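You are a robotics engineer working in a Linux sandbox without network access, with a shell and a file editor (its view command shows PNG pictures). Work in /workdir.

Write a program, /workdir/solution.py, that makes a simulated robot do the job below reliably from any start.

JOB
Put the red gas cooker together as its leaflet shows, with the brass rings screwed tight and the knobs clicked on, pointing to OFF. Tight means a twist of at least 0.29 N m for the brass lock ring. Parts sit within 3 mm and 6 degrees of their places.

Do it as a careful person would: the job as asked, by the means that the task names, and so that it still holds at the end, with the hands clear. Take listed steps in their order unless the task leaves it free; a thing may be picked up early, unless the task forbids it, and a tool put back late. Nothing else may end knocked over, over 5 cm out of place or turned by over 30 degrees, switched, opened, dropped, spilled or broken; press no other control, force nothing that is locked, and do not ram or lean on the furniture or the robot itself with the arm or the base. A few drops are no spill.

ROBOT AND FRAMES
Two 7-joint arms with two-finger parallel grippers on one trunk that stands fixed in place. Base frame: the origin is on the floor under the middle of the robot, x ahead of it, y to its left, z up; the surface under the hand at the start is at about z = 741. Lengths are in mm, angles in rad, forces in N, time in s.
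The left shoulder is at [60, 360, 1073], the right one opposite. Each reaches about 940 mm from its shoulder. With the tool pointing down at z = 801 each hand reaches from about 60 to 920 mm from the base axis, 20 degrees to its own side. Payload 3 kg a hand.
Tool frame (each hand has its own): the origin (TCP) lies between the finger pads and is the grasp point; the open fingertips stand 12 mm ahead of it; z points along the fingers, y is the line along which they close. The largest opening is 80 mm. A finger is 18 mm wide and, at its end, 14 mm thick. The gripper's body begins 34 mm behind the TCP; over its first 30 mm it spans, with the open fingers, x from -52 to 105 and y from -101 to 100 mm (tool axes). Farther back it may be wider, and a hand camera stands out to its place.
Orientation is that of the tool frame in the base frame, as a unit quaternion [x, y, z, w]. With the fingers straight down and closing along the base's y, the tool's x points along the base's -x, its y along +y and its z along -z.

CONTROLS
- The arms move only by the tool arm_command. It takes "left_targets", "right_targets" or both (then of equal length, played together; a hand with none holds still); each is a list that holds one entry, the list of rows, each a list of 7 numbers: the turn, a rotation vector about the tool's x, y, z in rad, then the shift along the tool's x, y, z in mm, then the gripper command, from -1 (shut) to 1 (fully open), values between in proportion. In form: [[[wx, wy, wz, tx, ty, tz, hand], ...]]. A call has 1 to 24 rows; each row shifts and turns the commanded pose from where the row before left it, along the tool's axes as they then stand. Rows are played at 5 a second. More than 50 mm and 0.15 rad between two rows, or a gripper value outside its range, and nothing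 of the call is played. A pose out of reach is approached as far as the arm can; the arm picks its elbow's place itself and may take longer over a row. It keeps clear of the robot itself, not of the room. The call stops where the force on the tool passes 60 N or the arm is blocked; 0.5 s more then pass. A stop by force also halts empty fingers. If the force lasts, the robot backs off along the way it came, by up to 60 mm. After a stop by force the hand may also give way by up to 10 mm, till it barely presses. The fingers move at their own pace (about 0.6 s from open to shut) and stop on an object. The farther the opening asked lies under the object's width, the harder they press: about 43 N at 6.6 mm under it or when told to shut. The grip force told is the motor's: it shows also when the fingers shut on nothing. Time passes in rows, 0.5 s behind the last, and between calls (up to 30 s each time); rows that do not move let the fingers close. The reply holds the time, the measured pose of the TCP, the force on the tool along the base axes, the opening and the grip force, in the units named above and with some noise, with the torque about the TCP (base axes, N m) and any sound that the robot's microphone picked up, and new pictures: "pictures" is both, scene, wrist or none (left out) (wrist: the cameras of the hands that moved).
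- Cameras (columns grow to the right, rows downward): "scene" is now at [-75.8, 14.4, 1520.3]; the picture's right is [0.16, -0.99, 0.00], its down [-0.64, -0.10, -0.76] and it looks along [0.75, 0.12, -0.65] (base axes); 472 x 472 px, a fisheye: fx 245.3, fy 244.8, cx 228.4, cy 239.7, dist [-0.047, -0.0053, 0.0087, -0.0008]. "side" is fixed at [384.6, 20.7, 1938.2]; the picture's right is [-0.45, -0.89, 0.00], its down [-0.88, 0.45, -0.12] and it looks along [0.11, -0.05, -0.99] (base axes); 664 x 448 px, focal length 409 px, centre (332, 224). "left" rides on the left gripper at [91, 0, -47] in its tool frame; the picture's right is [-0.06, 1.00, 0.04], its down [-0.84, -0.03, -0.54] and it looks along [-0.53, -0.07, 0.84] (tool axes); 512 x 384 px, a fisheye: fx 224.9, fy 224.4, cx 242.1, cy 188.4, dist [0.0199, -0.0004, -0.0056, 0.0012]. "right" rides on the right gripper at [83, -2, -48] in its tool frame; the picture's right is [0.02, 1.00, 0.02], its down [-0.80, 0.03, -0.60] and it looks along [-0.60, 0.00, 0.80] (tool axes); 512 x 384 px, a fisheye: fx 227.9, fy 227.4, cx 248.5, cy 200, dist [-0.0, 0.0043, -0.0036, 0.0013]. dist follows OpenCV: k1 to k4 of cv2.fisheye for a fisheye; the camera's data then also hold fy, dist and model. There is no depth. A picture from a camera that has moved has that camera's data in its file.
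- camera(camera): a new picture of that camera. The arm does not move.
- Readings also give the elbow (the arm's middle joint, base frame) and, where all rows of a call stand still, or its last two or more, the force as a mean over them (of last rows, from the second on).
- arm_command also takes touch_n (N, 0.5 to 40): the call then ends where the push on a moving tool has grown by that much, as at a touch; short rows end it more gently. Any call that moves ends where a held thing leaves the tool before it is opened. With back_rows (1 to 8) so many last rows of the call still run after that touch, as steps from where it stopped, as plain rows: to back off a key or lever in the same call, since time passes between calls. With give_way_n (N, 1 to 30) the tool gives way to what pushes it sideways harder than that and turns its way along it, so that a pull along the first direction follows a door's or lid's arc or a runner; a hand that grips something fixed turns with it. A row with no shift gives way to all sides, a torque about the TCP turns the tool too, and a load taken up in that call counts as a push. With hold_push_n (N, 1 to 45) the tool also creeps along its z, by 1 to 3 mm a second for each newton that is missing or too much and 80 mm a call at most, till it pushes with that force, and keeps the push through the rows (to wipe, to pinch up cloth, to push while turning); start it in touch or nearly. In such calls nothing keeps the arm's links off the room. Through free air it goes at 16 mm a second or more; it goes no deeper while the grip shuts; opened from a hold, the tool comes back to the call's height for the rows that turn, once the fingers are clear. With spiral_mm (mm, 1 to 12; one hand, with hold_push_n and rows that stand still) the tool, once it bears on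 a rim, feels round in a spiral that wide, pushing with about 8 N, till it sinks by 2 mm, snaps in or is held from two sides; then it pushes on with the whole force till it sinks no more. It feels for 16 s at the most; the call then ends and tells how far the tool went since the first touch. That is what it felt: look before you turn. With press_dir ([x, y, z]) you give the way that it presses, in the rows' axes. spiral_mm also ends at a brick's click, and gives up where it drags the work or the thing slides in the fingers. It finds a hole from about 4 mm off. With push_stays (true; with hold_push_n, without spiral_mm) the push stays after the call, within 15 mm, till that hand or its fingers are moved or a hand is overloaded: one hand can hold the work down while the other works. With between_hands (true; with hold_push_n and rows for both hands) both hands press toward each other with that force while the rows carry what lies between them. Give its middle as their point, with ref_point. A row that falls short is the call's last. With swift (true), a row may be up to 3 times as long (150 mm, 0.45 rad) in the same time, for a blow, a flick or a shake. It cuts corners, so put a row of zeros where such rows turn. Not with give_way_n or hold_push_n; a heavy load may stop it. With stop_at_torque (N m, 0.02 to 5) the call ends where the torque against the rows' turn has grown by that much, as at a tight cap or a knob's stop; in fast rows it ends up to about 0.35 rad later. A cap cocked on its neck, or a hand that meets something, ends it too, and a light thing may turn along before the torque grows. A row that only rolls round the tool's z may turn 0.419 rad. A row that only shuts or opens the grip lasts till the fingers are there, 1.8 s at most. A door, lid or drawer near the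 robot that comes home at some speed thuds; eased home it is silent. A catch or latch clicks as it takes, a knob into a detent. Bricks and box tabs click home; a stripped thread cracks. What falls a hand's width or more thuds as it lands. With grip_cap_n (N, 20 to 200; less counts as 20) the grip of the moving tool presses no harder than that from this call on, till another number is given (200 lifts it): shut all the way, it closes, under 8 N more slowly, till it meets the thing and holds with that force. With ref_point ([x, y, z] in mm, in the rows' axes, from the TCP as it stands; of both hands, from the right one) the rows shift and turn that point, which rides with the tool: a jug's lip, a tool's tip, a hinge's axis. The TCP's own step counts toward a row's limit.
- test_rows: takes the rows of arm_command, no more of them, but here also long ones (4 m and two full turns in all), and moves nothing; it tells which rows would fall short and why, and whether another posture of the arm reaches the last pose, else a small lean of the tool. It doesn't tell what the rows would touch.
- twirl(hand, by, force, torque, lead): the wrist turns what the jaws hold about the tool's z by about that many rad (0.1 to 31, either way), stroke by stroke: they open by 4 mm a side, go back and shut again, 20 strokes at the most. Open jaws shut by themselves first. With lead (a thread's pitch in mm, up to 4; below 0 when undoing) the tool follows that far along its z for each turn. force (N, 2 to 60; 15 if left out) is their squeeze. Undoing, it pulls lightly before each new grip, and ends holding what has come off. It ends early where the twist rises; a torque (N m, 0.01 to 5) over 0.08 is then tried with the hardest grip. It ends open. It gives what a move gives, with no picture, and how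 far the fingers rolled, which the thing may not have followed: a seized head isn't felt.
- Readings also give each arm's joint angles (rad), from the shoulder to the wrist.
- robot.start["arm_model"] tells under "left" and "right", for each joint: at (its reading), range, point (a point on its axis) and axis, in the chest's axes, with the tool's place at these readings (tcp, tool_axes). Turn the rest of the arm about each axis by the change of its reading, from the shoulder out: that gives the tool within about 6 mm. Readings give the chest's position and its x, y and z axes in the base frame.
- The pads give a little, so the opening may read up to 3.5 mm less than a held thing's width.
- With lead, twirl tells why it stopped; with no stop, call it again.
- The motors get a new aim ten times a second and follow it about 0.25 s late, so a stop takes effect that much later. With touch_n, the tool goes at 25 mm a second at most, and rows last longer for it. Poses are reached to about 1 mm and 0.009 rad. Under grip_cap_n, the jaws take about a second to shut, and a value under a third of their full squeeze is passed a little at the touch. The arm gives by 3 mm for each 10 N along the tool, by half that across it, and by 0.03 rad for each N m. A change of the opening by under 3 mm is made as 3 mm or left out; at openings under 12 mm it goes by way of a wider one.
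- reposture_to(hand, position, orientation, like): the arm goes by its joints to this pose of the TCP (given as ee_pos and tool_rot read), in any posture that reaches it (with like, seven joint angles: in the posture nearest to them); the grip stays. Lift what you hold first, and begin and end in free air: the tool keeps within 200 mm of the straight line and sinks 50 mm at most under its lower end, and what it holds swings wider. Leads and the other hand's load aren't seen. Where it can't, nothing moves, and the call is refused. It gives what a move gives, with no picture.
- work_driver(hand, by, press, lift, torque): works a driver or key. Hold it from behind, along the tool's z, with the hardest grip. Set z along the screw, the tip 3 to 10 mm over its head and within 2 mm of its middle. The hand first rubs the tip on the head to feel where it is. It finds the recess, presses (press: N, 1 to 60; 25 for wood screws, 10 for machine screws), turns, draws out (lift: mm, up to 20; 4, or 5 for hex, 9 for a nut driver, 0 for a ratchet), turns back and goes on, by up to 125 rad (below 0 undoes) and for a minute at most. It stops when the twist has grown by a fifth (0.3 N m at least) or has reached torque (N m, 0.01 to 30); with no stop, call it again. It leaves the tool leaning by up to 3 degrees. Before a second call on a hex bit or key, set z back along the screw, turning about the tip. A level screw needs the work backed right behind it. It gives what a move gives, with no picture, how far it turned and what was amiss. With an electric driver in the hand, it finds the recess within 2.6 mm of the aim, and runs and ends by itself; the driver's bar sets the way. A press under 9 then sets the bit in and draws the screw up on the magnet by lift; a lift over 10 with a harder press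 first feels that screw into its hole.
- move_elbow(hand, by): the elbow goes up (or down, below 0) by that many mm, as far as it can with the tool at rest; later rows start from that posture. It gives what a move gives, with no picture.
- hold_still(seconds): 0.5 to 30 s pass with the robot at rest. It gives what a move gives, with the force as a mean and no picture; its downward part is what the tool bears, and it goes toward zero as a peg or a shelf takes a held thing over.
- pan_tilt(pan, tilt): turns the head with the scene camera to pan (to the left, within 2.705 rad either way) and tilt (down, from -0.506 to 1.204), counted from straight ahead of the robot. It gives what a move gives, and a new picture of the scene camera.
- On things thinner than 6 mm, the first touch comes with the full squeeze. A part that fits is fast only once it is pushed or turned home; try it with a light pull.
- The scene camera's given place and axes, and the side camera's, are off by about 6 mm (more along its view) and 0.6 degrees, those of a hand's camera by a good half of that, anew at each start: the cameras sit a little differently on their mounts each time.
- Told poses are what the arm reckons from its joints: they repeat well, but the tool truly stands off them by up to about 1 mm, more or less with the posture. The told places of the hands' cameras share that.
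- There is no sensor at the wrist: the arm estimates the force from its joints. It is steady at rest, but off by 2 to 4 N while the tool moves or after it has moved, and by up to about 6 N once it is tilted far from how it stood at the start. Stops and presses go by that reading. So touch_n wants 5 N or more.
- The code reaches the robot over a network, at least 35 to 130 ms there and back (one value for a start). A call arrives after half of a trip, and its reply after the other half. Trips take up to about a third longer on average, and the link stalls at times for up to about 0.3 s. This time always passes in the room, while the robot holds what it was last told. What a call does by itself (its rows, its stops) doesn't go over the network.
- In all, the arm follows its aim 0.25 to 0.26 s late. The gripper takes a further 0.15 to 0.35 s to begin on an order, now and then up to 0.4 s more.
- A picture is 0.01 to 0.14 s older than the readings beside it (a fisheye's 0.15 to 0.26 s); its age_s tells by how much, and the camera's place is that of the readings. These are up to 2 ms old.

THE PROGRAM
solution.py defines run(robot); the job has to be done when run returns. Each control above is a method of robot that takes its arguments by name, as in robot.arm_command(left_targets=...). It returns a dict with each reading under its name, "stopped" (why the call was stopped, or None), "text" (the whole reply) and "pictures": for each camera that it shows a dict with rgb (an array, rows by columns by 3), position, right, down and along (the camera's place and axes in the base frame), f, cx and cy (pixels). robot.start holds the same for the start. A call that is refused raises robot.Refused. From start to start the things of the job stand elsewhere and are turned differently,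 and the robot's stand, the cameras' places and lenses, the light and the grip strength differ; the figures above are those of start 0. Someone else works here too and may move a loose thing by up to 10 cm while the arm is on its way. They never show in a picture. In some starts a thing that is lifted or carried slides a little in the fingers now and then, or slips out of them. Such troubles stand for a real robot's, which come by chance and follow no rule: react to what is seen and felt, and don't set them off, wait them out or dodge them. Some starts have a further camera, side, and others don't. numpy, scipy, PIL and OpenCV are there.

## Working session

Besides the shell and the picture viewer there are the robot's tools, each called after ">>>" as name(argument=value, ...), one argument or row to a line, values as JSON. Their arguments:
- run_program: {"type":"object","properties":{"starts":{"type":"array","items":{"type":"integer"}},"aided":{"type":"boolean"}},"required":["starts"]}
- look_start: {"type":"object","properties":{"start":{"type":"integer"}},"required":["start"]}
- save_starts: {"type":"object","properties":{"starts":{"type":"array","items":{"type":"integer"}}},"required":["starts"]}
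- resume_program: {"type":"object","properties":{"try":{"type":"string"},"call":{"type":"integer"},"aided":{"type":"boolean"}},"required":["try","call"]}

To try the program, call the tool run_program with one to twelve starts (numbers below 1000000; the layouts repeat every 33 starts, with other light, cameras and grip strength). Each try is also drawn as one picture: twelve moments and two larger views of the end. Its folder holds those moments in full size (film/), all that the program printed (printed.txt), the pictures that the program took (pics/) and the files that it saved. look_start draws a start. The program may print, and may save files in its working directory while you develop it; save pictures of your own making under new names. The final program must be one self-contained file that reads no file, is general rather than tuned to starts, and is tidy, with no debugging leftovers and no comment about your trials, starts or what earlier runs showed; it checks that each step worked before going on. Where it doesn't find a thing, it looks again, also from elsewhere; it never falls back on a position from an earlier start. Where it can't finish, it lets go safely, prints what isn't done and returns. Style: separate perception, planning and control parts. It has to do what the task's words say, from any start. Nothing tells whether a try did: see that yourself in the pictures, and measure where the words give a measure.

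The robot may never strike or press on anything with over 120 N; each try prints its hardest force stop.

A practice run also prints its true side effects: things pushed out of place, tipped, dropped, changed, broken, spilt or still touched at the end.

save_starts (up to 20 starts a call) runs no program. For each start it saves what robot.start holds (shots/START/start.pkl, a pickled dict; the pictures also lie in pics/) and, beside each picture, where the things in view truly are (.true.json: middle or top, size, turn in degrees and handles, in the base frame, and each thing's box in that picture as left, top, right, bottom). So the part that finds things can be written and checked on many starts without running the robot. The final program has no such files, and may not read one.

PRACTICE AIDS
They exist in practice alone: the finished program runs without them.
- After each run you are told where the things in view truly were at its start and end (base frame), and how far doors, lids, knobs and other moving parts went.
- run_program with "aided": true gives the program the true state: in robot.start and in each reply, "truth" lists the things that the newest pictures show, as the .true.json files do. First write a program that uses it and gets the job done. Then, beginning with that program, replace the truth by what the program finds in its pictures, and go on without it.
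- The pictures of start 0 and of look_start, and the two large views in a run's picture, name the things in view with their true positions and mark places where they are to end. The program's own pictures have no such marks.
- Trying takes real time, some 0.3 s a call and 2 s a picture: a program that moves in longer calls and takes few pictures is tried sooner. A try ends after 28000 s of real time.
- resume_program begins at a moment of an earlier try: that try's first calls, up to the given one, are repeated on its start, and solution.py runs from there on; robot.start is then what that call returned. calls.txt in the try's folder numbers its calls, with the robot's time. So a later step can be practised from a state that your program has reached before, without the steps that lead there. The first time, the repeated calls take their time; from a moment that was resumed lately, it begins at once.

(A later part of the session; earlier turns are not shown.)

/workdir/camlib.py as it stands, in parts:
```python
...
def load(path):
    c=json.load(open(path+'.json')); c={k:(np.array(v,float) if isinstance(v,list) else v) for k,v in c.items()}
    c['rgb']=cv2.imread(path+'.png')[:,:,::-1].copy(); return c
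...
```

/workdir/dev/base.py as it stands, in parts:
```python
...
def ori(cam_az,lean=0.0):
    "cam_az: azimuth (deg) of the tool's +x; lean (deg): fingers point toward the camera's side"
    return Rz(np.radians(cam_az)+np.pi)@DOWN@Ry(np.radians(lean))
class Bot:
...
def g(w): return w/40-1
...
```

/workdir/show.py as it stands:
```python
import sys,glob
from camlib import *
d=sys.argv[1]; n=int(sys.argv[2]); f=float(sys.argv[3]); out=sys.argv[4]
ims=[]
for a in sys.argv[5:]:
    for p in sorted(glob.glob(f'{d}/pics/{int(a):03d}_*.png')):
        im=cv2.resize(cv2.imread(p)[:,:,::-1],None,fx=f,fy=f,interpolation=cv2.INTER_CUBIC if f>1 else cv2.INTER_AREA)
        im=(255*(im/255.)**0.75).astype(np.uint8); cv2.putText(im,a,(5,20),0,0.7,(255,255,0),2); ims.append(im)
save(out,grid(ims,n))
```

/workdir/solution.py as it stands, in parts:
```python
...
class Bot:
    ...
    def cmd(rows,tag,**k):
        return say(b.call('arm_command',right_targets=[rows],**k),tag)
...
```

```bash
cd /workdir && cut -c1-260 runs/016_start2/printed.txt; ls runs/016_start2/pics | grep png | tr '\n' ' '; tail -1 runs/016_start2/calls.txt
```

```text
grip [798.0, -95.4, 815.7] [-2.5, -0.3, 0.1] [-0.04, -0.27, -0.07] 70.0 0.0 stops so far: 1, the hardest at 60 N
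right go [557.  126.  929.6] err [ 60.  -56.7   2.5] [-6.56  3.42  9.28] F [-0.6, -0.2, -0.4] [-0.09, -0.04, -0.02] w 60.1 t 278.4 None
right go [557.  126.  784.6] err [ 57.9 -53.4 141.5] [-6.11  2.97  9.22] F [0.6, -1.9, 0.6] [0.03, 0.01, 0.13] w 60.1 t 279.2 None
right go [557.  126.  759.6] err [ 54.5 -50.1 158.9] [-6.11  2.97  9.22] F [0.1, -1.0, 0.7] [-0.07, 0.03, 0.09] w 60.1 t 280.2 None
grip [611.3, 76.2, 918.5] [-1.8, -1.6, 1.2] [0.08, -0.23, -0.01] 0.0 25.9 stops so far: 1, the hardest at 60 N
right go [557.  126.  929.6] err [ 54.3 -49.8 -11.1] [-5.93  2.54  9.22] F [-1.8, -1.6, 1.2] [0.08, -0.22, 0.0] w 0.0 t 284.3 None
right go [797.4 -94.6 929.6] err [-184.2  168.7  -11.2] [-5.32  3.87 33.67] F [-1.9, 0.1, -0.1] [-0.15, -0.17, 0.07] w 0.0 t 285.1 None
right go [797.4 -94.6 860. ] err [-180.9  166.1   57.4] [-4.75  3.91 33.26] F [-0.2, -0.4, 0.0] [0.02, -0.17, 0.03] w 0.0 t 285.8 None
    small flame {'centre': [557.0, 126.0, 751.0], 'yaw': -116.0, 'tilt': 0, 'foot_top_z': [740.0, 762.0]}
right go [797.4 -94.6 830. ] err [-37.4  53.9  34.6] [ 2.13 -4.28 13.91] F [-0.2, -0.7, 0.4] [-0.05, 0.01, 0.09] w 0.0 t 316.1 None
down [760.0, -40.7, 864.6] [-0.2, -0.7, 0.4] [-0.05, 0.01, 0.09] 0.0 25.7 stops so far: 1, the hardest at 60 N
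    small flame {'centre': [557.0, 126.0, 751.0], 'yaw': -116.0, 'tilt': 0, 'foot_top_z': [740.0, 762.0]}
right go [797.4 -94.6 865.1] err [-37.3  53.7  -0.3] [ 2.25 -4.29 13.97] F [-0.2, -0.7, 0.4] [-0.05, 0.01, 0.09] w 0.0 t 316.9 None
grip [760.1, -40.9, 864.8] [-0.2, -0.7, 0.4] [-0.05, 0.01, 0.09] 60.4 0.1 stops so far: 1, the hardest at 60 N
right go [797.4 -94.6 898. ] err [-37.3  53.7 -33.2] [ 2.13 -4.28 13.91] F [-0.2, -0.6, 0.5] [-0.06, 0.01, 0.09] w 60.4 t 319.1 None
    small flame {'centre': [557.0, 126.0, 751.0], 'yaw': -116.0, 'tilt': 0, 'foot_top_z': [740.0, 762.0]}
right go [797.4 -94.6 929.6] err [-36.1  52.9 -63.7] [ 2.13 -4.28 13.91] F [-1.0, -2.8, 0.1] [0.15, 0.04, 0.07] w 60.4 t 320.0 None
right go [450.  -17.  781.6] err [-0.2  0.1 -2. ] [ 0.2  -0.35 -0.04] F [-0.9, -1.3, 0.4] [-0.02, -0.09, 0.05] w 60.4 t 323.6 None
right go [450.  -17.  756.6] err [ 0.1  0.4 -1.1] [ 0.2  -0.35 -0.04] F [-1.2, -1.6, 2.0] [-0.1, -0.03, 0.12] w 60.4 t 325.2 None
grip [450.1, -16.6, 755.6] [-1.4, -1.4, 1.9] [-0.11, -0.04, 0.11] 42.2 26.3 stops so far: 1, the hardest at 60 N
right go [797.4 -94.6 929.6] err [-199.8   45.2    0.2] [ 0.34 -0.55 14.6 ] F [-0.9, -1.4, -0.4] [0.08, 0.12, 0.05] w 42.2 t 330.2 None
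right go [797.4 -94.6 875. ] err [-193.9   44.3   53.6] [ 0.22 -0.46 14.58] F [-1.1, -2.0, 0.0] [0.13, 0.06, 0.03] w 42.2 t 331.0 None
    small burner {'centre': [603.0, -51.0, 919.0], 'yaw': -119.0, 'tilt': 0, 'foot_top_z': [913.0, 925.0]}
right go [797.4 -94.6 845. ] err [-44.7  16.1  30.2] [ 3.79 -5.36  7.44] F [-0.9, -1.0, 1.6] [-0.01, 0.0, 0.14] w 42.2 t 356.3 None
down [752.7, -78.5, 875.2] [-0.9, -1.0, 1.6] [-0.01, 0.0, 0.14] 42.2 26.5 stops so far: 1, the hardest at 60 N
    small burner {'centre': [753.0, -78.0, 865.0], 'yaw': -126.0, 'tilt': 6, 'foot_top_z': [857.0, 874.0]}
right go [797.4 -94.6 875.7] err [-44.6  16.1  -0.8] [ 3.71 -5.38  7.3 ] F [-0.9, -0.9, 1.6] [-0.01, 0.0, 0.15] w 42.2 t 357.1 None
grip [752.8, -78.5, 875.0] [-0.9, -1.0, 2.2] [-0.01, 0.0, 0.15] 60.1 0.0 stops so far: 1, the hardest at 60 N
right go [797.4 -94.6 913. ] err [-44.6  16.1 -38. ] [ 3.71 -5.38  7.3 ] F [-0.9, -1.0, 2.1] [-0.01, 0.01, 0.14] w 60.1 t 359.1 None
    small burner {'centre': [758.0, -78.0, 812.0], 'yaw': -128.0, 'tilt': 24, 'foot_top_z': [796.0, 829.0]}
right go [797.4 -94.6 929.6] err [-44.6  16.1 -54.6] [ 3.71 -5.38  7.3 ] F [-0.8, -1.1, 2.2] [-0.01, 0.01, 0.15] w 60.1 t 360.0 None
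right go [ 616.  -169.   929.6] err [136.8  90.5 -54.6] [ 10.81 -32.91  21.33] F [-0.9, -1.1, 2.1] [0.0, 0.0, 0.14] w 40.3 t 361.3 None
right go [ 616.  -169.   793.6] err [135.6  90.4  81.2] [ 10.92 -32.9   21.44] F [-0.9, -1.2, 0.1] [0.01, 0.08, 0.06] w 30.4 t 362.1 None
right go [ 616.  -169.   768.6] err [127.6  82.9  99.7] [ 10.74 -31.58  20.93] F [-1.1, -1.5, 0.5] [0.02, -0.07, -0.02] w 30.4 t 363.2 None
grip [742.6, -85.7, 868.5] [-0.1, -1.2, 1.5] [-0.06, 0.06, 0.1] 0.0 39.6 stops so far: 1, the hardest at 60 N
right go [ 616.  -169.   929.6] err [126.6  83.2 -61.1] [ 10.74 -31.58  20.93] F [-0.1, -1.2, 1.5] [-0.05, 0.04, 0.09] w 0.0 t 365.3 None
right go [704.3 -43.  851. ] err [0.5 0.2 0.6] [0.   0.   0.08] F [-1.3, 0.1, 1.2] [-0.08, -0.11, -0.03] w 0.0 t 371.9 None
    knob {'centre': [616.0, -169.0, 753.0], 'yaw': 95.0, 'tilt': 0, 'foot_top_z': [740.0, 766.0]}
[704.28693698 -42.96708904 796.        ]
down [704.7, -42.7, 821.8] [-1.7, -1.4, 4.5] [0.11, -0.08, 0.12] 0.0 38.9 stops so far: 1, the hardest at 60 N
    knob {'centre': [616.0, -169.0, 753.0], 'yaw': 95.0, 'tilt': 0, 'foot_top_z': [740.0, 766.0]}
push [704.7, -42.7, 821.8] [-2.7, -1.6, 6.3] [0.12, -0.07, 0.13] 0.0 39.1 stops so far: 1, the hardest at 60 N
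push [704.9, -42.6, 821.8] [-3.9, -2.1, 9.8] [0.11, -0.05, 0.12] 0.0 39.0 stops so far: 1, the hardest at 60 N
push [705.0, -42.5, 821.8] [-4.8, -2.3, 11.8] [0.06, -0.04, 0.12] 0.0 39.0 stops so far: 1, the hardest at 60 N
push [705.4, -42.2, 821.8] [-6.1, -2.9, 15.4] [0.05, -0.01, 0.11] 0.0 38.8 stops so far: 1, the hardest at 60 N
push [705.4, -42.2, 821.8] [-4.4, -2.7, 16.7] [0.06, -0.02, 0.11] 0.0 39.4 stops so far: 1, the hardest at 60 N
push [705.4, -42.2, 821.8] [-5.4, -3.0, 18.6] [0.05, -0.01, 0.12] 0.0 39.0 stops so far: 1, the hardest at 60 N
push [705.4, -42.2, 821.8] [-7.0, -3.8, 22.1] [0.04, 0.02, 0.13] 0.0 38.7 stops so far: 1, the hardest at 60 N
push [705.4, -42.2, 821.8] [-7.9, -4.2, 24.2] [0.03, 0.05, 0.13] 0.0 39.0 stops so far: 1, the hardest at 60 N
push [705.4, -42.2, 821.8] [-9.8, -4.9, 28.1] [0.02, 0.06, 0.11] 0.0 39.1 stops so far: 1, the hardest at 60 N
push [705.4, -42.2, 821.8] [-10.4, -5.2, 29.7] [0.02, 0.08, 0.12] 0.0 38.8 stops so far: 1, the hardest at 60 N
push [705.4, -42.2, 821.8] [-11.4, -5.7, 31.7] [0.01, 0.09, 0.13] 0.0 38.8 stops so far: 1, the hardest at 60 N
push [705.4, -42.2, 821.8] [-13.0, -6.4, 35.2] [-0.01, 0.11, 0.12] 0.0 39.1 stops so far: 1, the hardest at 60 N
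    knob {'centre': [616.0, -169.0, 753.0], 'yaw': 95.0, 'tilt': 0, 'foot_top_z': [740.0, 766.0]}
138_right.png 141_right.png 146_right.png 154_right.png 159_right.png 163_right.png 166_right.png 170_right.png 178_right.png 182_right.png 186_right.png 189_right.png 194_right.png 197_right.png 210_right.png 171 387.5 s camera
```

```bash
cd /workdir && cat dev/base.py > solution.py && cat >> solution.py <<'E'
def run(robot):
    b=Bot(robot); h='right'; T=739.6; top=796.; B=np.array([797.4,-94.6,top])
    def go(p,R,w):
        rows=b.rows(h,p,R,g(w),start=b.cmd[h]); print('TEST',np.round(p),robot.test_rows(right_targets=[rows])['text'])
        r=b.go(h,p,R,g(w)); print('   ',r['right_joint angles'],r['right_elbow'],r['text'].split('head pan')[1][60:])
    p,R=b.cmd[h]; go(p,R,70); go(p,R,70); go(p+120*Z,R,70); go(p+120*Z,ori(80),70)
    go([557,126,T+190],ori(45,28),60)
    go([450,-17,T+190],ori(45,28),60)
    go([450,-17,T+60],ori(45,28),60)
    go([450,-17,T+190],ori(45,28),60)
    go([797,-94,T+190],ori(20,28),60)
    print(robot.start.keys()); print(robot.test_rows(right_targets=[[[0,0,0,0,0,900,1]]]))
E
python -c "
import pickle,pprint
pprint.pprint(pickle.load(open('shots/2/start.pkl','rb'))['arm_model'],width=200)"
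```

```text
{'left': {'at': [0.07645, -0.04416, 0.00716, 2.07886, 0.00017, 1.10724, 0.08325],
          'axis': [[0.0, 0.0, -1.0], [0.0765, 0.9971, 0.0], [0.0439, -0.0034, -0.999], [0.0835, 0.9965, 0.0003], [-0.8911, 0.0746, 0.4476], [0.0835, 0.9965, 0.0002], [0.0004, -0.0002, 1.0]],
          'point': [[60.0, 360.0, 0.0], [60.0, 360.0, 0.0], [46.1, 361.1, 315.7], [128.2, 354.2, 319.3], [507.2, 322.4, 221.2], [507.2, 322.4, 221.2], [594.9, 315.1, 114.2]],
          'range': [[-2.86234, 2.86234], [-1.72788, 1.72788], [-2.86234, 2.86234], [0.10472, 3.03687], [-2.86234, 2.86234], [-0.57596, 3.12414], [-3.64774, 2.07694]],
          'slides': [False, False, False, False, False, False, False],
          'tcp': [594.8, 315.1, 14.2],
          'tool_axes': [[-1.0, 0.0003, 0.0004], [0.0003, 1.0, 0.0002], [-0.0004, 0.0002, -1.0]]},
 'right': {'at': [0.16528, 0.23894, 0.08029, 1.8881, -0.02234, 1.01473, 0.25499],
           'axis': [[0.0, 0.0, 1.0], [-0.1645, 0.9864, 0.0], [0.2335, 0.0389, 0.9716], [-0.2408, 0.9704, 0.019], [0.8222, 0.2143, -0.5273], [-0.2522, 0.9677, 0.0], [0.0006, 0.0001, -1.0]],
           'point': [[60.0, -360.0, 0.0], [60.0, -360.0, 0.0], [133.8, -347.7, 307.0], [211.5, -328.0, 287.6], [569.8, -236.5, 155.2], [569.8, -236.5, 155.2], [655.0, -214.3, 48.2]],
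           'range': [[-2.86234, 2.86234], [-1.72788, 1.72788], [-2.86234, 2.86234], [0.10472, 3.03687], [-2.86234, 2.86234], [-0.57596, 3.12414], [-3.64774, 2.07694]],
           'slides': [False, False, False, False, False, False, False],
           'tcp': [655.1, -214.3, -51.8],
           'tool_axes': [[-1.0, 0.0, -0.0006], [0.0, 1.0, 0.0001], [0.0006, 0.0001, -1.0]]}}
```

>>> resume_program(
  try="runs/015_start2",
  call=99,
  aided=true,
)

```text
start 2: the program ran to its end; ended at 287 s after 19 calls; force stops 0; side effects: none; picture: runs/017_start2/film.png
truly, at the start (base frame, mm): gas cooker middle [779.0, -14.0, 782.0], turned -90.0 degrees; drip bowl middle [539.0, 236.0, 746.0], turned 119.0 degrees; large flame spreader middle [538.0, -119.0, 751.0], turned 77.0 degrees; large burner cover middle [613.0, 74.0, 745.0], turned 73.0 degrees; round pot stand middle [805.0, 328.0, 771.0], turned -87.0 degrees; drip bowl middle [558.0, -332.0, 746.0], turned 87.0 degrees; small flame spreader middle [557.0, 126.0, 751.0], turned -116.0 degrees; small burner cover middle [450.0, -17.0, 745.0], turned -108.0 degrees; round pot stand middle [873.0, -315.0, 771.0], turned 64.0 degrees; brass lock ring middle [480.0, -184.0, 746.0], turned 67.0 degrees; cooker knob middle [616.0, -169.0, 753.0], turned 95.0 degrees; brass lock ring middle [637.0, -50.0, 746.0], turned -153.0 degrees; cooker knob middle [666.0, 205.0, 753.0], turned 83.0 degrees; brass dome middle [657.0, 427.0, 748.0], turned 114.0 degrees; wooden crank grip middle [602.0, 486.0, 760.0], turned 46.0 degrees; thumb nut middle [745.0, 428.0, 747.0], turned 100.0 degrees
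truly, at the end (base frame, mm): gas cooker middle [779.0, -14.0, 782.0], turned -91.0 degrees; drip bowl middle [539.0, 236.0, 746.0], turned 119.0 degrees; large flame spreader middle [538.0, -119.0, 751.0], turned 77.0 degrees; large burner cover middle [613.0, 74.0, 745.0], turned 73.0 degrees; round pot stand middle [805.0, 328.0, 771.0], turned -87.0 degrees; drip bowl middle [797.0, -95.0, 802.0], turned -39.0 degrees; small flame spreader middle [557.0, 126.0, 751.0], turned -116.0 degrees; small burner cover middle [450.0, -17.0, 745.0], turned -108.0 degrees; round pot stand middle [873.0, -315.0, 771.0], turned 64.0 degrees; brass lock ring middle [797.0, -95.0, 805.0], turned -12.0 degrees; cooker knob middle [616.0, -169.0, 753.0], turned 95.0 degrees; brass lock ring middle [637.0, -50.0, 746.0], turned -153.0 degrees; cooker knob middle [666.0, 205.0, 753.0], turned 83.0 degrees; brass dome middle [657.0, 427.0, 748.0], turned 114.0 degrees; wooden crank grip middle [602.0, 486.0, 760.0], turned 46.0 degrees; thumb nut middle [745.0, 428.0, 747.0], turned 100.0 degrees
d would fall short': 'row 1 (row 1: joint 7 at its end (1 is at the shoulder); short by 629.0 mm and 0.0 rad; no clear posture reaches the last pose from here)', 'truth': [{'name': 'gas cooker', 'centre': [779.0, -14.0, 782.0], 'size': [380.0, 200.0, 86.0], 'yaw': -91.0, 'tilt': 0, 'foot_top_z': [740.0, 825.0]}, {'name': 'drip bowl', 'centre': [539.0, 236.0, 746.0], 'size': [118.0, 118.0, 14.0], 'yaw': 119.0, 'tilt': 0, 'foot_top_z': [740.0, 753.0]}, {'name': 'large flame spreader', 'centre': [538.0, -119.0, 751.0], 'size': [58.0, 58.0, 23.0], 'yaw': 77.0, 'tilt': 0, 'foot_top_z': [740.0, 762.0]}, {'name': 'large burner cover', 'centre': [613.0, 74.0, 745.0], 'size': [58.0, 58.0, 12.0], 'yaw':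 73.0, 'tilt': 0, 'foot_top_z': [740.0, 751.0]}, {'name': 'round pot stand', 'centre': [805.0, 328.0, 771.0], 'size': [149.0, 149.0, 63.0], 'yaw': -87.0, 'tilt': 0, 'foot_top_z': [740.0, 802.0]}, {'name': 'drip bowl', 'centre': [797.0, -95.0, 802.0], 'size': [118.0, 118.0, 14.0], 'yaw': -39.0, 'tilt': 0, 'foot_top_z': [795.0, 809.0]}, {'name': 'small flame spreader', 'centre': [557.0, 126.0, 751.0], 'size': [43.0, 43.0, 23.0], 'yaw': -116.0, 'tilt': 0, 'foot_top_z': [740.0, 762.0]}, {'name': 'small burner cover', 'centre': [450.0, -17.0, 745.0], 'size': [43.0, 43.0, 12.0], 'yaw': -108.0, 'tilt': 0, 'foot_top_z': [740.0, 751.0]}, {'name': 'round pot stand', 'centre': [873.0, -315.0, 771.0], 'size': [149.0, 149.0, 63.0], 'yaw': 64.0, 'tilt': 0, 'foot_top_z': [740.0, 802.0]}, {'name': 'brass lock ring', 'centre': [797.0, -95.0, 805.0], 'size': [45.0, 45.0, 14.0], 'yaw': -12.0, 'tilt': 0, 'foot_top_z': [798.0, 812.0]}, {'name': 'cooker knob', 'centre': [616.0, -169.0, 753.0], 'size': [32.0, 32.0, 27.0], 'yaw': 95.0, 'tilt': 0, 'foot_top_z': [740.0, 766.0]}, {'name': 'brass lock ring', 'centre': [637.0, -50.0, 746.0], 'size': [45.0, 45.0, 14.0], 'yaw': -153.0, 'tilt': 0, 'foot_top_z': [740.0, 753.0]}, {'name': 'cooker knob', 'centre': [666.0, 205.0, 753.0], 'size': [32.0, 32.0, 27.0], 'yaw': 83.0, 'tilt': 0, 'foot_top_z': [740.0, 766.0]}, {'name': 'brass dome', 'centre': [657.0, 427.0, 748.0], 'size': [20.0, 20.0, 18.0], 'yaw': 114.0, 'tilt': 0, 'foot_top_z': [739.0, 757.0]}, {'name': 'wooden crank grip', 'centre': [602.0, 486.0, 760.0], 'size': [30.0, 30.0, 41.0], 'yaw': 46.0, 'tilt': 0, 'foot_top_z': [739.0, 780.0]}, {'name': 'thumb nut', 'centre': [745.0, 428.0, 747.0], 'size': [28.0, 28.0, 15.0], 'yaw': 100.0, 'tilt': 0, 'foot_top_z': [740.0, 755.0]}], 'pictures': {}}
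```

```bash
cd /workdir && cut -c1-900 runs/017_start2/printed.txt
```

```text
TEST [798. -95. 816.] every row is in reach
    [0.391, 1.124, -0.086, 0.953, 0.091, 1.072, 0.756] [359.1, -243.8, 1136.0] 
TEST [798. -95. 816.] every row is in reach
    [0.391, 1.124, -0.086, 0.953, 0.091, 1.072, 0.756] [359.0, -243.8, 1134.8] 
TEST [798. -95. 936.] every row is in reach
    [0.393, 0.963, -0.091, 0.934, 0.08, 1.25, 0.763] [346.1, -249.1, 1186.0] 
TEST [798. -95. 936.] every row is in reach
    [0.49, 0.97, -0.276, 0.944, 0.243, 1.25, 1.998] [340.0, -235.9, 1186.1] 
TEST [557. 126. 930.] right hand would fall short: row 7, 8, 9 (row 7: joint 7 at its end (1 is at the shoulder); short by 11.0 mm and 0.035 rad; another posture of the arm reaches the last pose)
right go [557.  126.  929.6] err [ 61.5 -57.6   1.3] [-6.3   3.23  9.6 ] F [-1.0, -0.1, -0.2] [-0.1, -0.06, 0.08] w 60.1 t 280.2 None
    [1.684, 1.196, -1.379, 1.768, 1.548, 1.103, 2.066] [106.1, -52.9, 1174.2] 
TEST [450. -17. 930.] every row is in reach
    [2.316, 1.084, -1.545, 2.47, 1.735, 0.908, 2.032] [-69.0, -98.1, 1219.1] 
TEST [450. -17. 800.] every row is in reach
    [2.14, 1.204, -1.206, 2.389, 2.103, 0.841, 1.861] [-40.0, -61.1, 1159.1] 
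TEST [450. -17. 930.] every row is in reach
    [2.316, 1.072, -1.543, 2.47, 1.726, 0.897, 2.03] [-68.0, -99.0, 1222.1] 
TEST [797. -94. 930.] right hand would fall short: row 4, 5, 6, 7, 8, 9 (row 4: joint 7 at its end (1 is at the shoulder); short by 27.0 mm and 0.035 rad; another posture of the arm reaches the last pose)
right go [797.  -94.  929.6] err [-220.2   49.9    1.6] [-0.31  0.1  15.81] F [-0.3, -0.4, -0.4] [0.0, 0.02, 0.05] w 60.1 t 287.3 None
    [1.855, 0.908, -1.347, 2.19, 1.578, 0.74, 2.077] [64.0, -87.8, 1253.0] 
dict_keys(['stopped', 'text', 'clock', 'left_ee_pos', 'left_tool_rot', 'left_ft_force', 'left_mean force', 'left_torque', 'left_grip_width', 'left_gripper_force', 'left_joint angles', 'left_elbow', 'right_ee_pos', 'right_tool_rot', 'right_ft_force', 'right_mean force', 'right_torque', 'right_grip_width', 'right_gripper_force', 'right_joint angles', 'right_elbow', "right joints allow a turn about the tool's z of", 'chest position', 'chest axes', 'head pan, tilt', 'stops so far', 'truth', 'pictures', 'arm_model'])
{'stopped': None, 'text': 'right hand would fall short: row 1 (row 1: joint 7 at its end (1 is at the shoulder); short by 629.0 mm and 0.0 rad; no clear posture reaches the last pose from here)', 'right hand would fall short': 'row 1 (row 1: joint 7 at its end (1 is at the shoulder); short by 629.0 mm and 0.0 rad; no clear posture reaches the last pose from here)', 'truth': [{'name': 'gas cooker', 'centre': [779.0, -14.0, 782.0], 'size': [380.0, 200.0, 86.0], 'yaw': -91.0, 'tilt': 0, 'foot_top_z': [740.0, 825.0]}, {'name': 'drip bowl', 'centre': [539.0, 236.0, 746.0], 'size': [118.0, 118.0, 14.0], 'yaw': 119.0, 'tilt': 0, 'foot_top_z': [740.0, 753.0]}, {'name': 'large flame spreader', 'centre': [538.0, -119.0, 751.0], 'size': [58.0, 58.0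, 23.0], 'yaw': 77.0, 'tilt': 0, 'foot_top_z': [740.0, 762.0]}, {'name': 'large burner cover', 'centre': [613.0, 74.0, 745.0], 'size': [58.0, 58.0, 12.0]
```

```bash
mkdir -p /workdir/src && cd /workdir && cat > dev/ctl.py <<'E'
import numpy as np, cv2, pickle, json, time
from scipy.spatial.transform import Rotation
UP=np.array([0.,0.,1.])
SIDES={'left':1,'right':-1}
def pose(p,az,lean=0.,roll=0.): return np.array([*p,az,lean,roll],float)
def raised(q,h): return q+np.array([0,0,h,0,0,0.])
def axes(q):
    q=np.asarray(q); e=(q[...,3:]*[1,-1,1]+[0,0,180]).reshape(-1,3)
    return Rotation.from_euler('ZYX',e,degrees=True).as_matrix().reshape(q.shape[:-1]+(3,3))
def wrap(a): return (a+180)%360-180
def unit(v): return v/np.linalg.norm(v,axis=-1,keepdims=True)
def wrist(side,q):
    z=axes(q)[...,2]; F=q[...,:3]-207*z-[60,360*SIDES[side],1073]; out=unit(F*[1,1,0])
    W=F-88*unit(out-(out*z).sum(-1,keepdims=True)*z); return np.linalg.norm(W,axis=-1),out
class Arm:
    def __init__(s,robot,side):
        s.robot=robot; s.side=side; s.sign=SIDES[side]; s.reply=robot.start; s.opening=80
        j=s.read('joint angles'); s.aim=pose([0,0,0],s.sign*(180+np.degrees(j[6]-j[0]))); s.aim=s.pose()
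    def read(s,k): return np.array(s.reply[s.side+'_'+k],float)
    def pose(s):
        a=(Rotation.from_quat(s.read('tool_rot'))*Rotation.from_euler('X',np.pi)).as_euler('ZYX',degrees=True)
        return pose(s.read('ee_pos'),s.aim[3]+wrap(a[0]-s.aim[3]),-a[1],a[2])
    def rows(s,way,step=45,turn=8):
        Q=[s.aim]
        for q in way:
            d=q-Q[-1]; n=int(max(1,np.ceil(np.linalg.norm(d[:3])/step),np.ceil(np.linalg.norm(d[3:])/turn))); Q+=list(np.linspace(Q[-1],q,n+1)[1:])
        Q=np.array(Q); R=Rotation.from_matrix(axes(Q))
        return np.c_[(R[:-1].inv()*R[1:]).as_rotvec(),R[:-1].inv().apply(np.diff(Q[:,:3],axis=0)),np.full(len(Q)-1,s.opening/40-1)].tolist()
    def move(s,*way,step=45,turn=8,say=False,**k):
        rows=s.rows(way,step,turn)
        for i in range(0,len(rows),24):
            s.reply=r=s.robot.arm_command(**{s.side+'_targets':[rows[i:i+24]]},**k)
            if r['stopped']: break
        s.aim=way[-1].copy(); e=s.pose()-s.aim; short=np.linalg.norm(e[:3])>14 or np.abs(e[3:]).max()>3
        if say or short or r['stopped']: print(s.side,say,'to',s.aim.round(1).tolist(),'err',e.round(1).tolist(),'F',s.read('ft_force'),s.read('torque'),'w',s.read('grip_width'),'q',s.read('joint angles').round(2) if short else '',r['clock'],r['text'].split('head pan')[1][22:].replace('\n','|'))
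        if short or r['stopped']: s.aim=s.pose()
        return r
    def grip(s,w,**k): s.opening=w; return s.move(s.aim,**k)
    def pic(s): return s.robot.camera(camera=s.side)
def tr(r,name): return [{k:t[k] for k in t if k not in('box','size','name')} for t in r.get('truth',[]) if name in t['name']]
def near(r,name,p):
    T=tr(r,name); return min(T,key=lambda t:np.linalg.norm(np.array(t['centre'])-p[:3])) if T else None
def Rz(a): return Rotation.from_euler('Z',a,degrees=True).as_matrix()
E
cat dev/ctl.py > solution.py && cat >> solution.py <<'E'
def run(robot):
    a=Arm(robot,'right'); l=Arm(robot,'left'); print(a.aim,l.aim); T=739.6; top=796.; B=np.array([797.4,-94.6,top])
    l.move(pose([450,480,1060],180))
    def st(n,p):
        t=near(a.pic(),n,p); print('   ',n,t); return t
    a.grip(70); a.move(raised(a.aim,120))
    def hi(q): q=q.copy(); q[2]=T+200; return q
    def pick(q,w,cap):
        a.opening=w; a.move(hi(q),raised(q,100)); a.pic(); a.move(raised(q,25),say='pre'); a.move(q,touch_n=9,say='at'); a.grip(0,grip_cap_n=cap,say='shut'); a.pic(); a.move(hi(q),step=30)
    def place(q,w,n,up=22):
        a.move(hi(q),raised(q,up),say='pre'); st(n,q)
        a.move(raised(q,-8),step=2,touch_n=7,say='down'); st(n,q)
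        if n=='knob':
            for i in range(10):
                a.move(raised(a.aim,-1.4),say='push')
                if a.read('ft_force')[2]>40: break
            st(n,q); a.move(a.pose())
        a.grip(w); a.move(raised(q,60)); st(n,q); a.move(hi(q))
    pick(pose([557,126,T+20],30,28),60,30); place(pose(B+(22+20)*UP,15,28),60,'small flame')
    pick(pose([450,-17,T+17],30,28),60,30); place(pose(B+(22+18+17)*UP,15,28),60,'small burner')
    S=B+Rz(-91)@np.array([-50,-94,0.]); print(S)
    pick(pose([616,-169,T+29],-175),30,200); place(pose(S+33*UP,-1),30,'knob')
    C=np.array([873,-315,T]); pick(pose(C+Rz(19)@[-42,0,66],19-10*0,25),30,200); place(pose(B+Rz(-46)@[-42,0,66],-46,25),30,'stand')
E
```

```text
(no output)
```

>>> resume_program(
  try="runs/015_start2",
  call=99,
  aided=true,
)

```text
start 2: the program ran to its end; ended at 368 s after 77 calls; force stops 0; side effects: none; picture: runs/018_start2/film.png
truly, at the start (base frame, mm): gas cooker middle [779.0, -14.0, 782.0], turned -90.0 degrees; drip bowl middle [539.0, 236.0, 746.0], turned 119.0 degrees; large flame spreader middle [538.0, -119.0, 751.0], turned 77.0 degrees; large burner cover middle [613.0, 74.0, 745.0], turned 73.0 degrees; round pot stand middle [805.0, 328.0, 771.0], turned -87.0 degrees; drip bowl middle [558.0, -332.0, 746.0], turned 87.0 degrees; small flame spreader middle [557.0, 126.0, 751.0], turned -116.0 degrees; small burner cover middle [450.0, -17.0, 745.0], turned -108.0 degrees; round pot stand middle [873.0, -315.0, 771.0], turned 64.0 degrees; brass lock ring middle [480.0, -184.0, 746.0], turned 67.0 degrees; cooker knob middle [616.0, -169.0, 753.0], turned 95.0 degrees; brass lock ring middle [637.0, -50.0, 746.0], turned -153.0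 degrees; cooker knob middle [666.0, 205.0, 753.0], turned 83.0 degrees; brass dome middle [657.0, 427.0, 748.0], turned 114.0 degrees; wooden crank grip middle [602.0, 486.0, 760.0], turned 46.0 degrees; thumb nut middle [745.0, 428.0, 747.0], turned 100.0 degrees
truly, at the end (base frame, mm): gas cooker middle [779.0, -14.0, 782.0], turned -91.0 degrees; drip bowl middle [539.0, 236.0, 746.0], turned 119.0 degrees; large flame spreader middle [538.0, -119.0, 751.0], turned 77.0 degrees; large burner cover middle [613.0, 74.0, 745.0], turned 73.0 degrees; round pot stand middle [805.0, 328.0, 771.0], turned -87.0 degrees; drip bowl middle [797.0, -95.0, 802.0], turned -39.0 degrees; small flame spreader middle [798.0, -94.0, 828.0], turned -130.0 degrees; small burner cover middle [797.0, -93.0, 839.0], turned -123.0 degrees; round pot stand middle [798.0, -95.0, 827.0], turned -1.0 degrees; brass lock ring middle [797.0, -95.0, 805.0], turned -12.0 degrees; cooker knob middle [704.0, -43.0, 812.0], turned -91.0 degrees; brass lock ring middle [637.0, -50.0, 746.0], turned -153.0 degrees; cooker knob middle [666.0, 205.0, 753.0], turned 83.0 degrees; gas cooker leaflet middle [1006.0, -19.0, 870.0], turned -93.0 degrees; wooden crank grip middle [602.0, 486.0, 760.0], turned 46.0 degrees; brass dome middle [657.0, 427.0, 748.0], turned 114.0 degrees
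 so far: 1, the hardest at 60 N
right push to [704.6, -43.5, 823.4, -0.9, 0.2, 0.0] err [-0.1, 0.4, 5.1, 0.0, -0.2, -0.0] F [ 0.2 -0.9  7.1] [ 0.1   0.01 -0.09] w 10.9 q  343.0 stops so far: 1, the hardest at 60 N
right push to [704.6, -43.5, 822.0, -0.9, 0.2, 0.0] err [0.1, 0.6, 6.4, 0.0, -0.1, -0.0] F [-0.9 -1.3 10.4] [ 0.08  0.05 -0.09] w 10.9 q  343.7 stops so far: 1, the hardest at 60 N
right push to [704.6, -43.5, 820.6, -0.9, 0.2, 0.0] err [0.7, 0.7, 7.9, 0.0, -0.1, -0.0] F [-1.7 -2.2 12.4] [ 0.07  0.07 -0.08] w 10.9 q  344.5 stops so far: 1, the hardest at 60 N
right push to [704.6, -43.5, 819.2, -0.9, 0.2, 0.0] err [0.9, 0.7, 9.2, 0.0, -0.1, -0.0] F [-3.  -2.8 14.3] [ 0.05  0.1  -0.09] w 10.9 q  345.3 stops so far: 1, the hardest at 60 N
right push to [704.6, -43.5, 817.8, -0.9, 0.2, 0.0] err [0.4, 0.3, 9.6, 0.0, 0.0, 0.0] F [-2.7 -3.6 16.1] [0.03 0.   0.02] w 10.9 q  346.1 heard: snap|stops so far: 1, the hardest at 60 N
    knob {'centre': [704.0, -43.0, 812.0], 'yaw': -91.0, 'tilt': 0, 'foot_top_z': [799.0, 826.0]}
    knob {'centre': [704.0, -43.0, 812.0], 'yaw': -91.0, 'tilt': 0, 'foot_top_z': [799.0, 826.0]}
right pre to [833.3, -328.7, 830.6, 19.0, 25.0, 0.0] err [-0.8, 0.1, -0.1, 0.0, -0.0, 0.3] F [-1.6 -1.6  1. ] [ 0.05 -0.01  0.  ] w 30.0 q  354.0 stops so far: 1, the hardest at 60 N
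right at to [833.3, -328.7, 805.6, 19.0, 25.0, 0.0] err [-0.1, 0.4, -0.2, 0.1, -0.1, 0.2] F [ 0.4 -1.4  0.8] [0.06 0.24 0.06] w 30.0 q  355.6 stops so far: 1, the hardest at 60 N
right shut to [833.3, -328.7, 805.6, 19.0, 25.0, 0.0] err [-0.2, 0.3, -0.6, 0.1, -0.2, 0.0] F [ 0.4 -1.2  1.5] [0.07 0.22 0.08] w 5.6 q  356.9 stops so far: 1, the hardest at 60 N
right pre to [768.2, -64.4, 884.0, -46.0, 25.0, 0.0] err [-0.1, -0.2, 0.5, -0.1, -0.3, 0.1] F [-0.3 -0.6 -0.3] [0.07 0.13 0.08] w 5.6 q  361.4 stops so far: 1, the hardest at 60 N
    stand {'centre': [797.0, -95.0, 850.0], 'yaw': -1.0, 'tilt': 0, 'foot_top_z': [819.0, 882.0]}
right down to [768.2, -64.4, 854.0, -46.0, 25.0, 0.0] err [0.5, -0.9, 6.8, -0.1, -0.2, 0.1] F [-1.1 -1.2  1.5] [0.1  0.01 0.16] w 5.6 q  365.1 stops so far: 1, the hardest at 60 N|stopped in row 15 (right hand): the force on the tool changed by as much as was asked; the commanded pose now lies on the row's line, as far along as the tool got
    stand {'centre': [798.0, -95.0, 827.0], 'yaw': -1.0, 'tilt': 0, 'foot_top_z': [795.0, 858.0]}
    stand {'centre': [798.0, -95.0, 827.0], 'yaw': -1.0, 'tilt': 0, 'foot_top_z': [795.0, 858.0]}
```

```bash
cd /workdir && sed 's/stops so far: 1, the hardest at 60 N//' runs/018_start2/printed.txt | cut -c1-300; ls runs/018_start2/pics | grep png | tr '\n' ' '; tail -1 runs/018_start2/calls.txt
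```

```text
[ 7.98000000e+02 -9.53000000e+01  8.15700000e+02 -2.05654346e+02
  2.23473549e-01  5.08834728e-02] [ 5.94700000e+02  3.15000000e+02  1.08690000e+03  1.80000000e+02
 -0.00000000e+00 -1.27222187e-14]
right pre to [557.0, 126.0, 784.6, 30.0, 28.0, 0.0] err [-1.5, -0.9, -0.1, 0.2, -0.1, 0.0] F [-1.8 -0.8  1.1] [-0.17 -0.17  0.04] w 60.1 q  284.4 
right at to [557.0, 126.0, 759.6, 30.0, 28.0, 0.0] err [-1.2, -1.0, -0.1, 0.2, -0.2, -0.1] F [ 0.5 -1.2  1.4] [-0.07  0.17 -0.06] w 60.1 q  286.0 
right shut to [557.0, 126.0, 759.6, 30.0, 28.0, 0.0] err [-1.2, -0.9, -0.1, 0.2, -0.2, -0.1] F [ 0.7 -1.1  1.3] [-0.06  0.18 -0.05] w 42.2 q  287.8 
right pre to [797.4, -94.6, 860.0, 15.0, 28.0, 0.0] err [-0.4, 0.4, 0.0, 0.2, 0.1, 0.3] F [-1.7 -1.2 -0.4] [ 0.12 -0.08  0.14] w 42.2 q  292.2 
    small flame {'centre': [799.0, -93.0, 851.0], 'yaw': -130.0, 'tilt': 0, 'foot_top_z': [840.0, 863.0]}
right down to [797.4, -94.6, 830.0, 15.0, 28.0, 0.0] err [-0.5, 0.0, 7.8, 0.2, 0.0, 0.2] F [-1.6 -1.2  3.5] [-0.03  0.17 -0.06] w 42.2 q  295.5 |stopped in row 13 (right hand): the force on the tool changed by as much as was asked; the commanded pose now lies on the row's line, as far along as the t
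    small flame {'centre': [799.0, -94.0, 829.0], 'yaw': -130.0, 'tilt': 6, 'foot_top_z': [815.0, 844.0]}
    small flame {'centre': [798.0, -94.0, 828.0], 'yaw': -130.0, 'tilt': 0, 'foot_top_z': [816.0, 839.0]}
right pre to [450.0, -17.0, 781.6, 30.0, 28.0, 0.0] err [0.5, 0.9, 0.9, 0.0, 0.0, -0.1] F [-0.4 -2.   1.4] [0.07 0.12 0.06] w 60.1 q  302.4 
right at to [450.0, -17.0, 756.6, 30.0, 28.0, 0.0] err [0.7, 0.6, 0.3, 0.0, 0.0, -0.1] F [-0.1 -2.3  1.2] [0.16 0.13 0.19] w 60.1 q  304.1 
right shut to [450.0, -17.0, 756.6, 30.0, 28.0, 0.0] err [0.7, 0.5, 0.3, -0.0, -0.1, -0.0] F [-0.1 -2.1  1.2] [0.15 0.12 0.19] w 41.9 q  305.8 
right pre to [797.4, -94.6, 875.0, 15.0, 28.0, 0.0] err [0.9, 1.2, 0.0, -0.0, -0.1, -0.3] F [-0.6 -2.5 -0.2] [0.09 0.   0.18] w 41.9 q  310.5 
    small burner {'centre': [797.0, -93.0, 863.0], 'yaw': -123.0, 'tilt': 0, 'foot_top_z': [857.0, 869.0]}
right down to [797.4, -94.6, 845.0, 15.0, 28.0, 0.0] err [1.6, 1.6, 5.8, -0.0, -0.1, -0.3] F [-1.  -1.   0.8] [ 0.13 -0.03  0.13] w 41.9 q  314.3 |stopped in row 15 (right hand): the force on the tool changed by as much as was asked; the commanded pose now lies on the row's line, as far along as the
    small burner {'centre': [797.0, -93.0, 839.0], 'yaw': -123.0, 'tilt': 0, 'foot_top_z': [833.0, 846.0]}
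    small burner {'centre': [797.0, -93.0, 839.0], 'yaw': -123.0, 'tilt': 0, 'foot_top_z': [833.0, 845.0]}
[704.28693698 -42.96708904 796.        ]
right pre to [616.0, -169.0, 793.6, -175.0, 0.0, 0.0] err [-0.6, -0.9, -0.5, 0.2, 0.2, -0.2] F [-0.7 -0.4  2.2] [-0.05  0.04  0.01] w 29.7 q  325.2 
right at to [616.0, -169.0, 768.6, -175.0, 0.0, 0.0] err [0.1, -0.3, -0.3, 0.2, 0.2, -0.2] F [ 0.1 -0.8  1.7] [ 0.09 -0.13  0.02] w 29.7 q  326.8 
right shut to [616.0, -169.0, 768.6, -175.0, 0.0, 0.0] err [0.0, -0.3, -0.2, 0.2, 0.2, -0.1] F [ 0.1 -0.9  1.7] [ 0.09 -0.13  0.02] w 10.9 q  328.0 
right pre to [704.3, -43.0, 851.0, -1.0, 0.0, 0.0] err [-0.1, -0.0, 0.4, -0.4, 0.1, 0.0] F [-1.6 -1.3 -0.2] [ 0.03 -0.2  -0.03] w 10.9 q  335.2 
    knob {'centre': [703.0, -43.0, 836.0], 'yaw': -91.0, 'tilt': 0, 'foot_top_z': [822.0, 849.0]}
right down to [704.3, -43.0, 821.0, -1.0, 0.0, 0.0] err [0.3, -0.5, 10.8, 0.1, 0.2, 0.0] F [ 0.9 -0.2  0.7] [-0.04 -0.04  0.06] w 10.9 q  338.2 |stopped in row 11 (right hand): the force on the tool changed by as much as was asked; the commanded pose now lies on the row's line, as far along as the t
    knob {'centre': [703.0, -43.0, 817.0], 'yaw': -91.0, 'tilt': 0, 'foot_top_z': [803.0, 830.0]}
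right push to [704.6, -43.5, 830.4, -0.9, 0.2, 0.0] err [0.1, 0.1, 1.2, 0.0, -0.2, -0.0] F [3.2 0.6 0.6] [ 0.   -0.1   0.01] w 10.9 q  339.0 
right push to [704.6, -43.5, 829.0, -0.9, 0.2, 0.0] err [0.0, 0.3, 1.2, 0.0, -0.2, -0.0] F [ 2.4 -0.3  0.7] [ 0.2  -0.17 -0.07] w 10.9 q  339.8 
right push to [704.6, -43.5, 827.6, -0.9, 0.2, 0.0] err [-0.2, 0.1, 1.0, 0.0, -0.2, -0.0] F [2.8 0.4 0.8] [ 0.13 -0.05 -0.09] w 10.9 q  340.6 
right push to [704.6, -43.5, 826.2, -0.9, 0.2, 0.0] err [-0.1, 0.2, 2.3, 0.0, -0.2, -0.0] F [ 1.9 -0.1  3.4] [ 0.12 -0.03 -0.1 ] w 10.9 q  341.4 
right push to [704.6, -43.5, 824.8, -0.9, 0.2, 0.0] err [-0.1, 0.2, 3.7, 0.0, -0.2, -0.0] F [ 1.  -0.6  5.2] [ 0.11 -0.01 -0.09] w 10.9 q  342.2 
right push to [704.6, -43.5, 823.4, -0.9, 0.2, 0.0] err [-0.1, 0.4, 5.1, 0.0, -0.2, -0.0] F [ 0.2 -0.9  7.1] [ 0.1   0.01 -0.09] w 10.9 q  343.0 
right push to [704.6, -43.5, 822.0, -0.9, 0.2, 0.0] err [0.1, 0.6, 6.4, 0.0, -0.1, -0.0] F [-0.9 -1.3 10.4] [ 0.08  0.05 -0.09] w 10.9 q  343.7 
right push to [704.6, -43.5, 820.6, -0.9, 0.2, 0.0] err [0.7, 0.7, 7.9, 0.0, -0.1, -0.0] F [-1.7 -2.2 12.4] [ 0.07  0.07 -0.08] w 10.9 q  344.5 
right push to [704.6, -43.5, 819.2, -0.9, 0.2, 0.0] err [0.9, 0.7, 9.2, 0.0, -0.1, -0.0] F [-3.  -2.8 14.3] [ 0.05  0.1  -0.09] w 10.9 q  345.3 
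right push to [704.6, -43.5, 817.8, -0.9, 0.2, 0.0] err [0.4, 0.3, 9.6, 0.0, 0.0, 0.0] F [-2.7 -3.6 16.1] [0.03 0.   0.02] w 10.9 q  346.1 heard: snap|
    knob {'centre': [704.0, -43.0, 812.0], 'yaw': -91.0, 'tilt': 0, 'foot_top_z': [799.0, 826.0]}
    knob {'centre': [704.0, -43.0, 812.0], 'yaw': -91.0, 'tilt': 0, 'foot_top_z': [799.0, 826.0]}
right pre to [833.3, -328.7, 830.6, 19.0, 25.0, 0.0] err [-0.8, 0.1, -0.1, 0.0, -0.0, 0.3] F [-1.6 -1.6  1. ] [ 0.05 -0.01  0.  ] w 30.0 q  354.0 
right at to [833.3, -328.7, 805.6, 19.0, 25.0, 0.0] err [-0.1, 0.4, -0.2, 0.1, -0.1, 0.2] F [ 0.4 -1.4  0.8] [0.06 0.24 0.06] w 30.0 q  355.6 
right shut to [833.3, -328.7, 805.6, 19.0, 25.0, 0.0] err [-0.2, 0.3, -0.6, 0.1, -0.2, 0.0] F [ 0.4 -1.2  1.5] [0.07 0.22 0.08] w 5.6 q  356.9 
right pre to [768.2, -64.4, 884.0, -46.0, 25.0, 0.0] err [-0.1, -0.2, 0.5, -0.1, -0.3, 0.1] F [-0.3 -0.6 -0.3] [0.07 0.13 0.08] w 5.6 q  361.4 
    stand {'centre': [797.0, -95.0, 850.0], 'yaw': -1.0, 'tilt': 0, 'foot_top_z': [819.0, 882.0]}
right down to [768.2, -64.4, 854.0, -46.0, 25.0, 0.0] err [0.5, -0.9, 6.8, -0.1, -0.2, 0.1] F [-1.1 -1.2  1.5] [0.1  0.01 0.16] w 5.6 q  365.1 |stopped in row 15 (right hand): the force on the tool changed by as much as was asked; the commanded pose now lies on the row's line, as far along as the to
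    stand {'centre': [798.0, -95.0, 827.0], 'yaw': -1.0, 'tilt': 0, 'foot_top_z': [795.0, 858.0]}
    stand {'centre': [798.0, -95.0, 827.0], 'yaw': -1.0, 'tilt': 0, 'foot_top_z': [795.0, 858.0]}
138_right.png 143_right.png 146_right.png 148_right.png 151_right.png 155_right.png 159_right.png 162_right.png 164_right.png 167_right.png 172_right.png 176_right.png 180_right.png 182_right.png 193_right.png 197_right.png 201_right.png 205_right.png 208_right.png 210_right.png 213_right.png 176 368.3 s arm_command
```

```bash
cd /workdir && python show.py runs/018_start2 3 1.2 v/a.png 138 143 146 155 162 167 172 180 197 201 208 213
```

```text
(no output)
```

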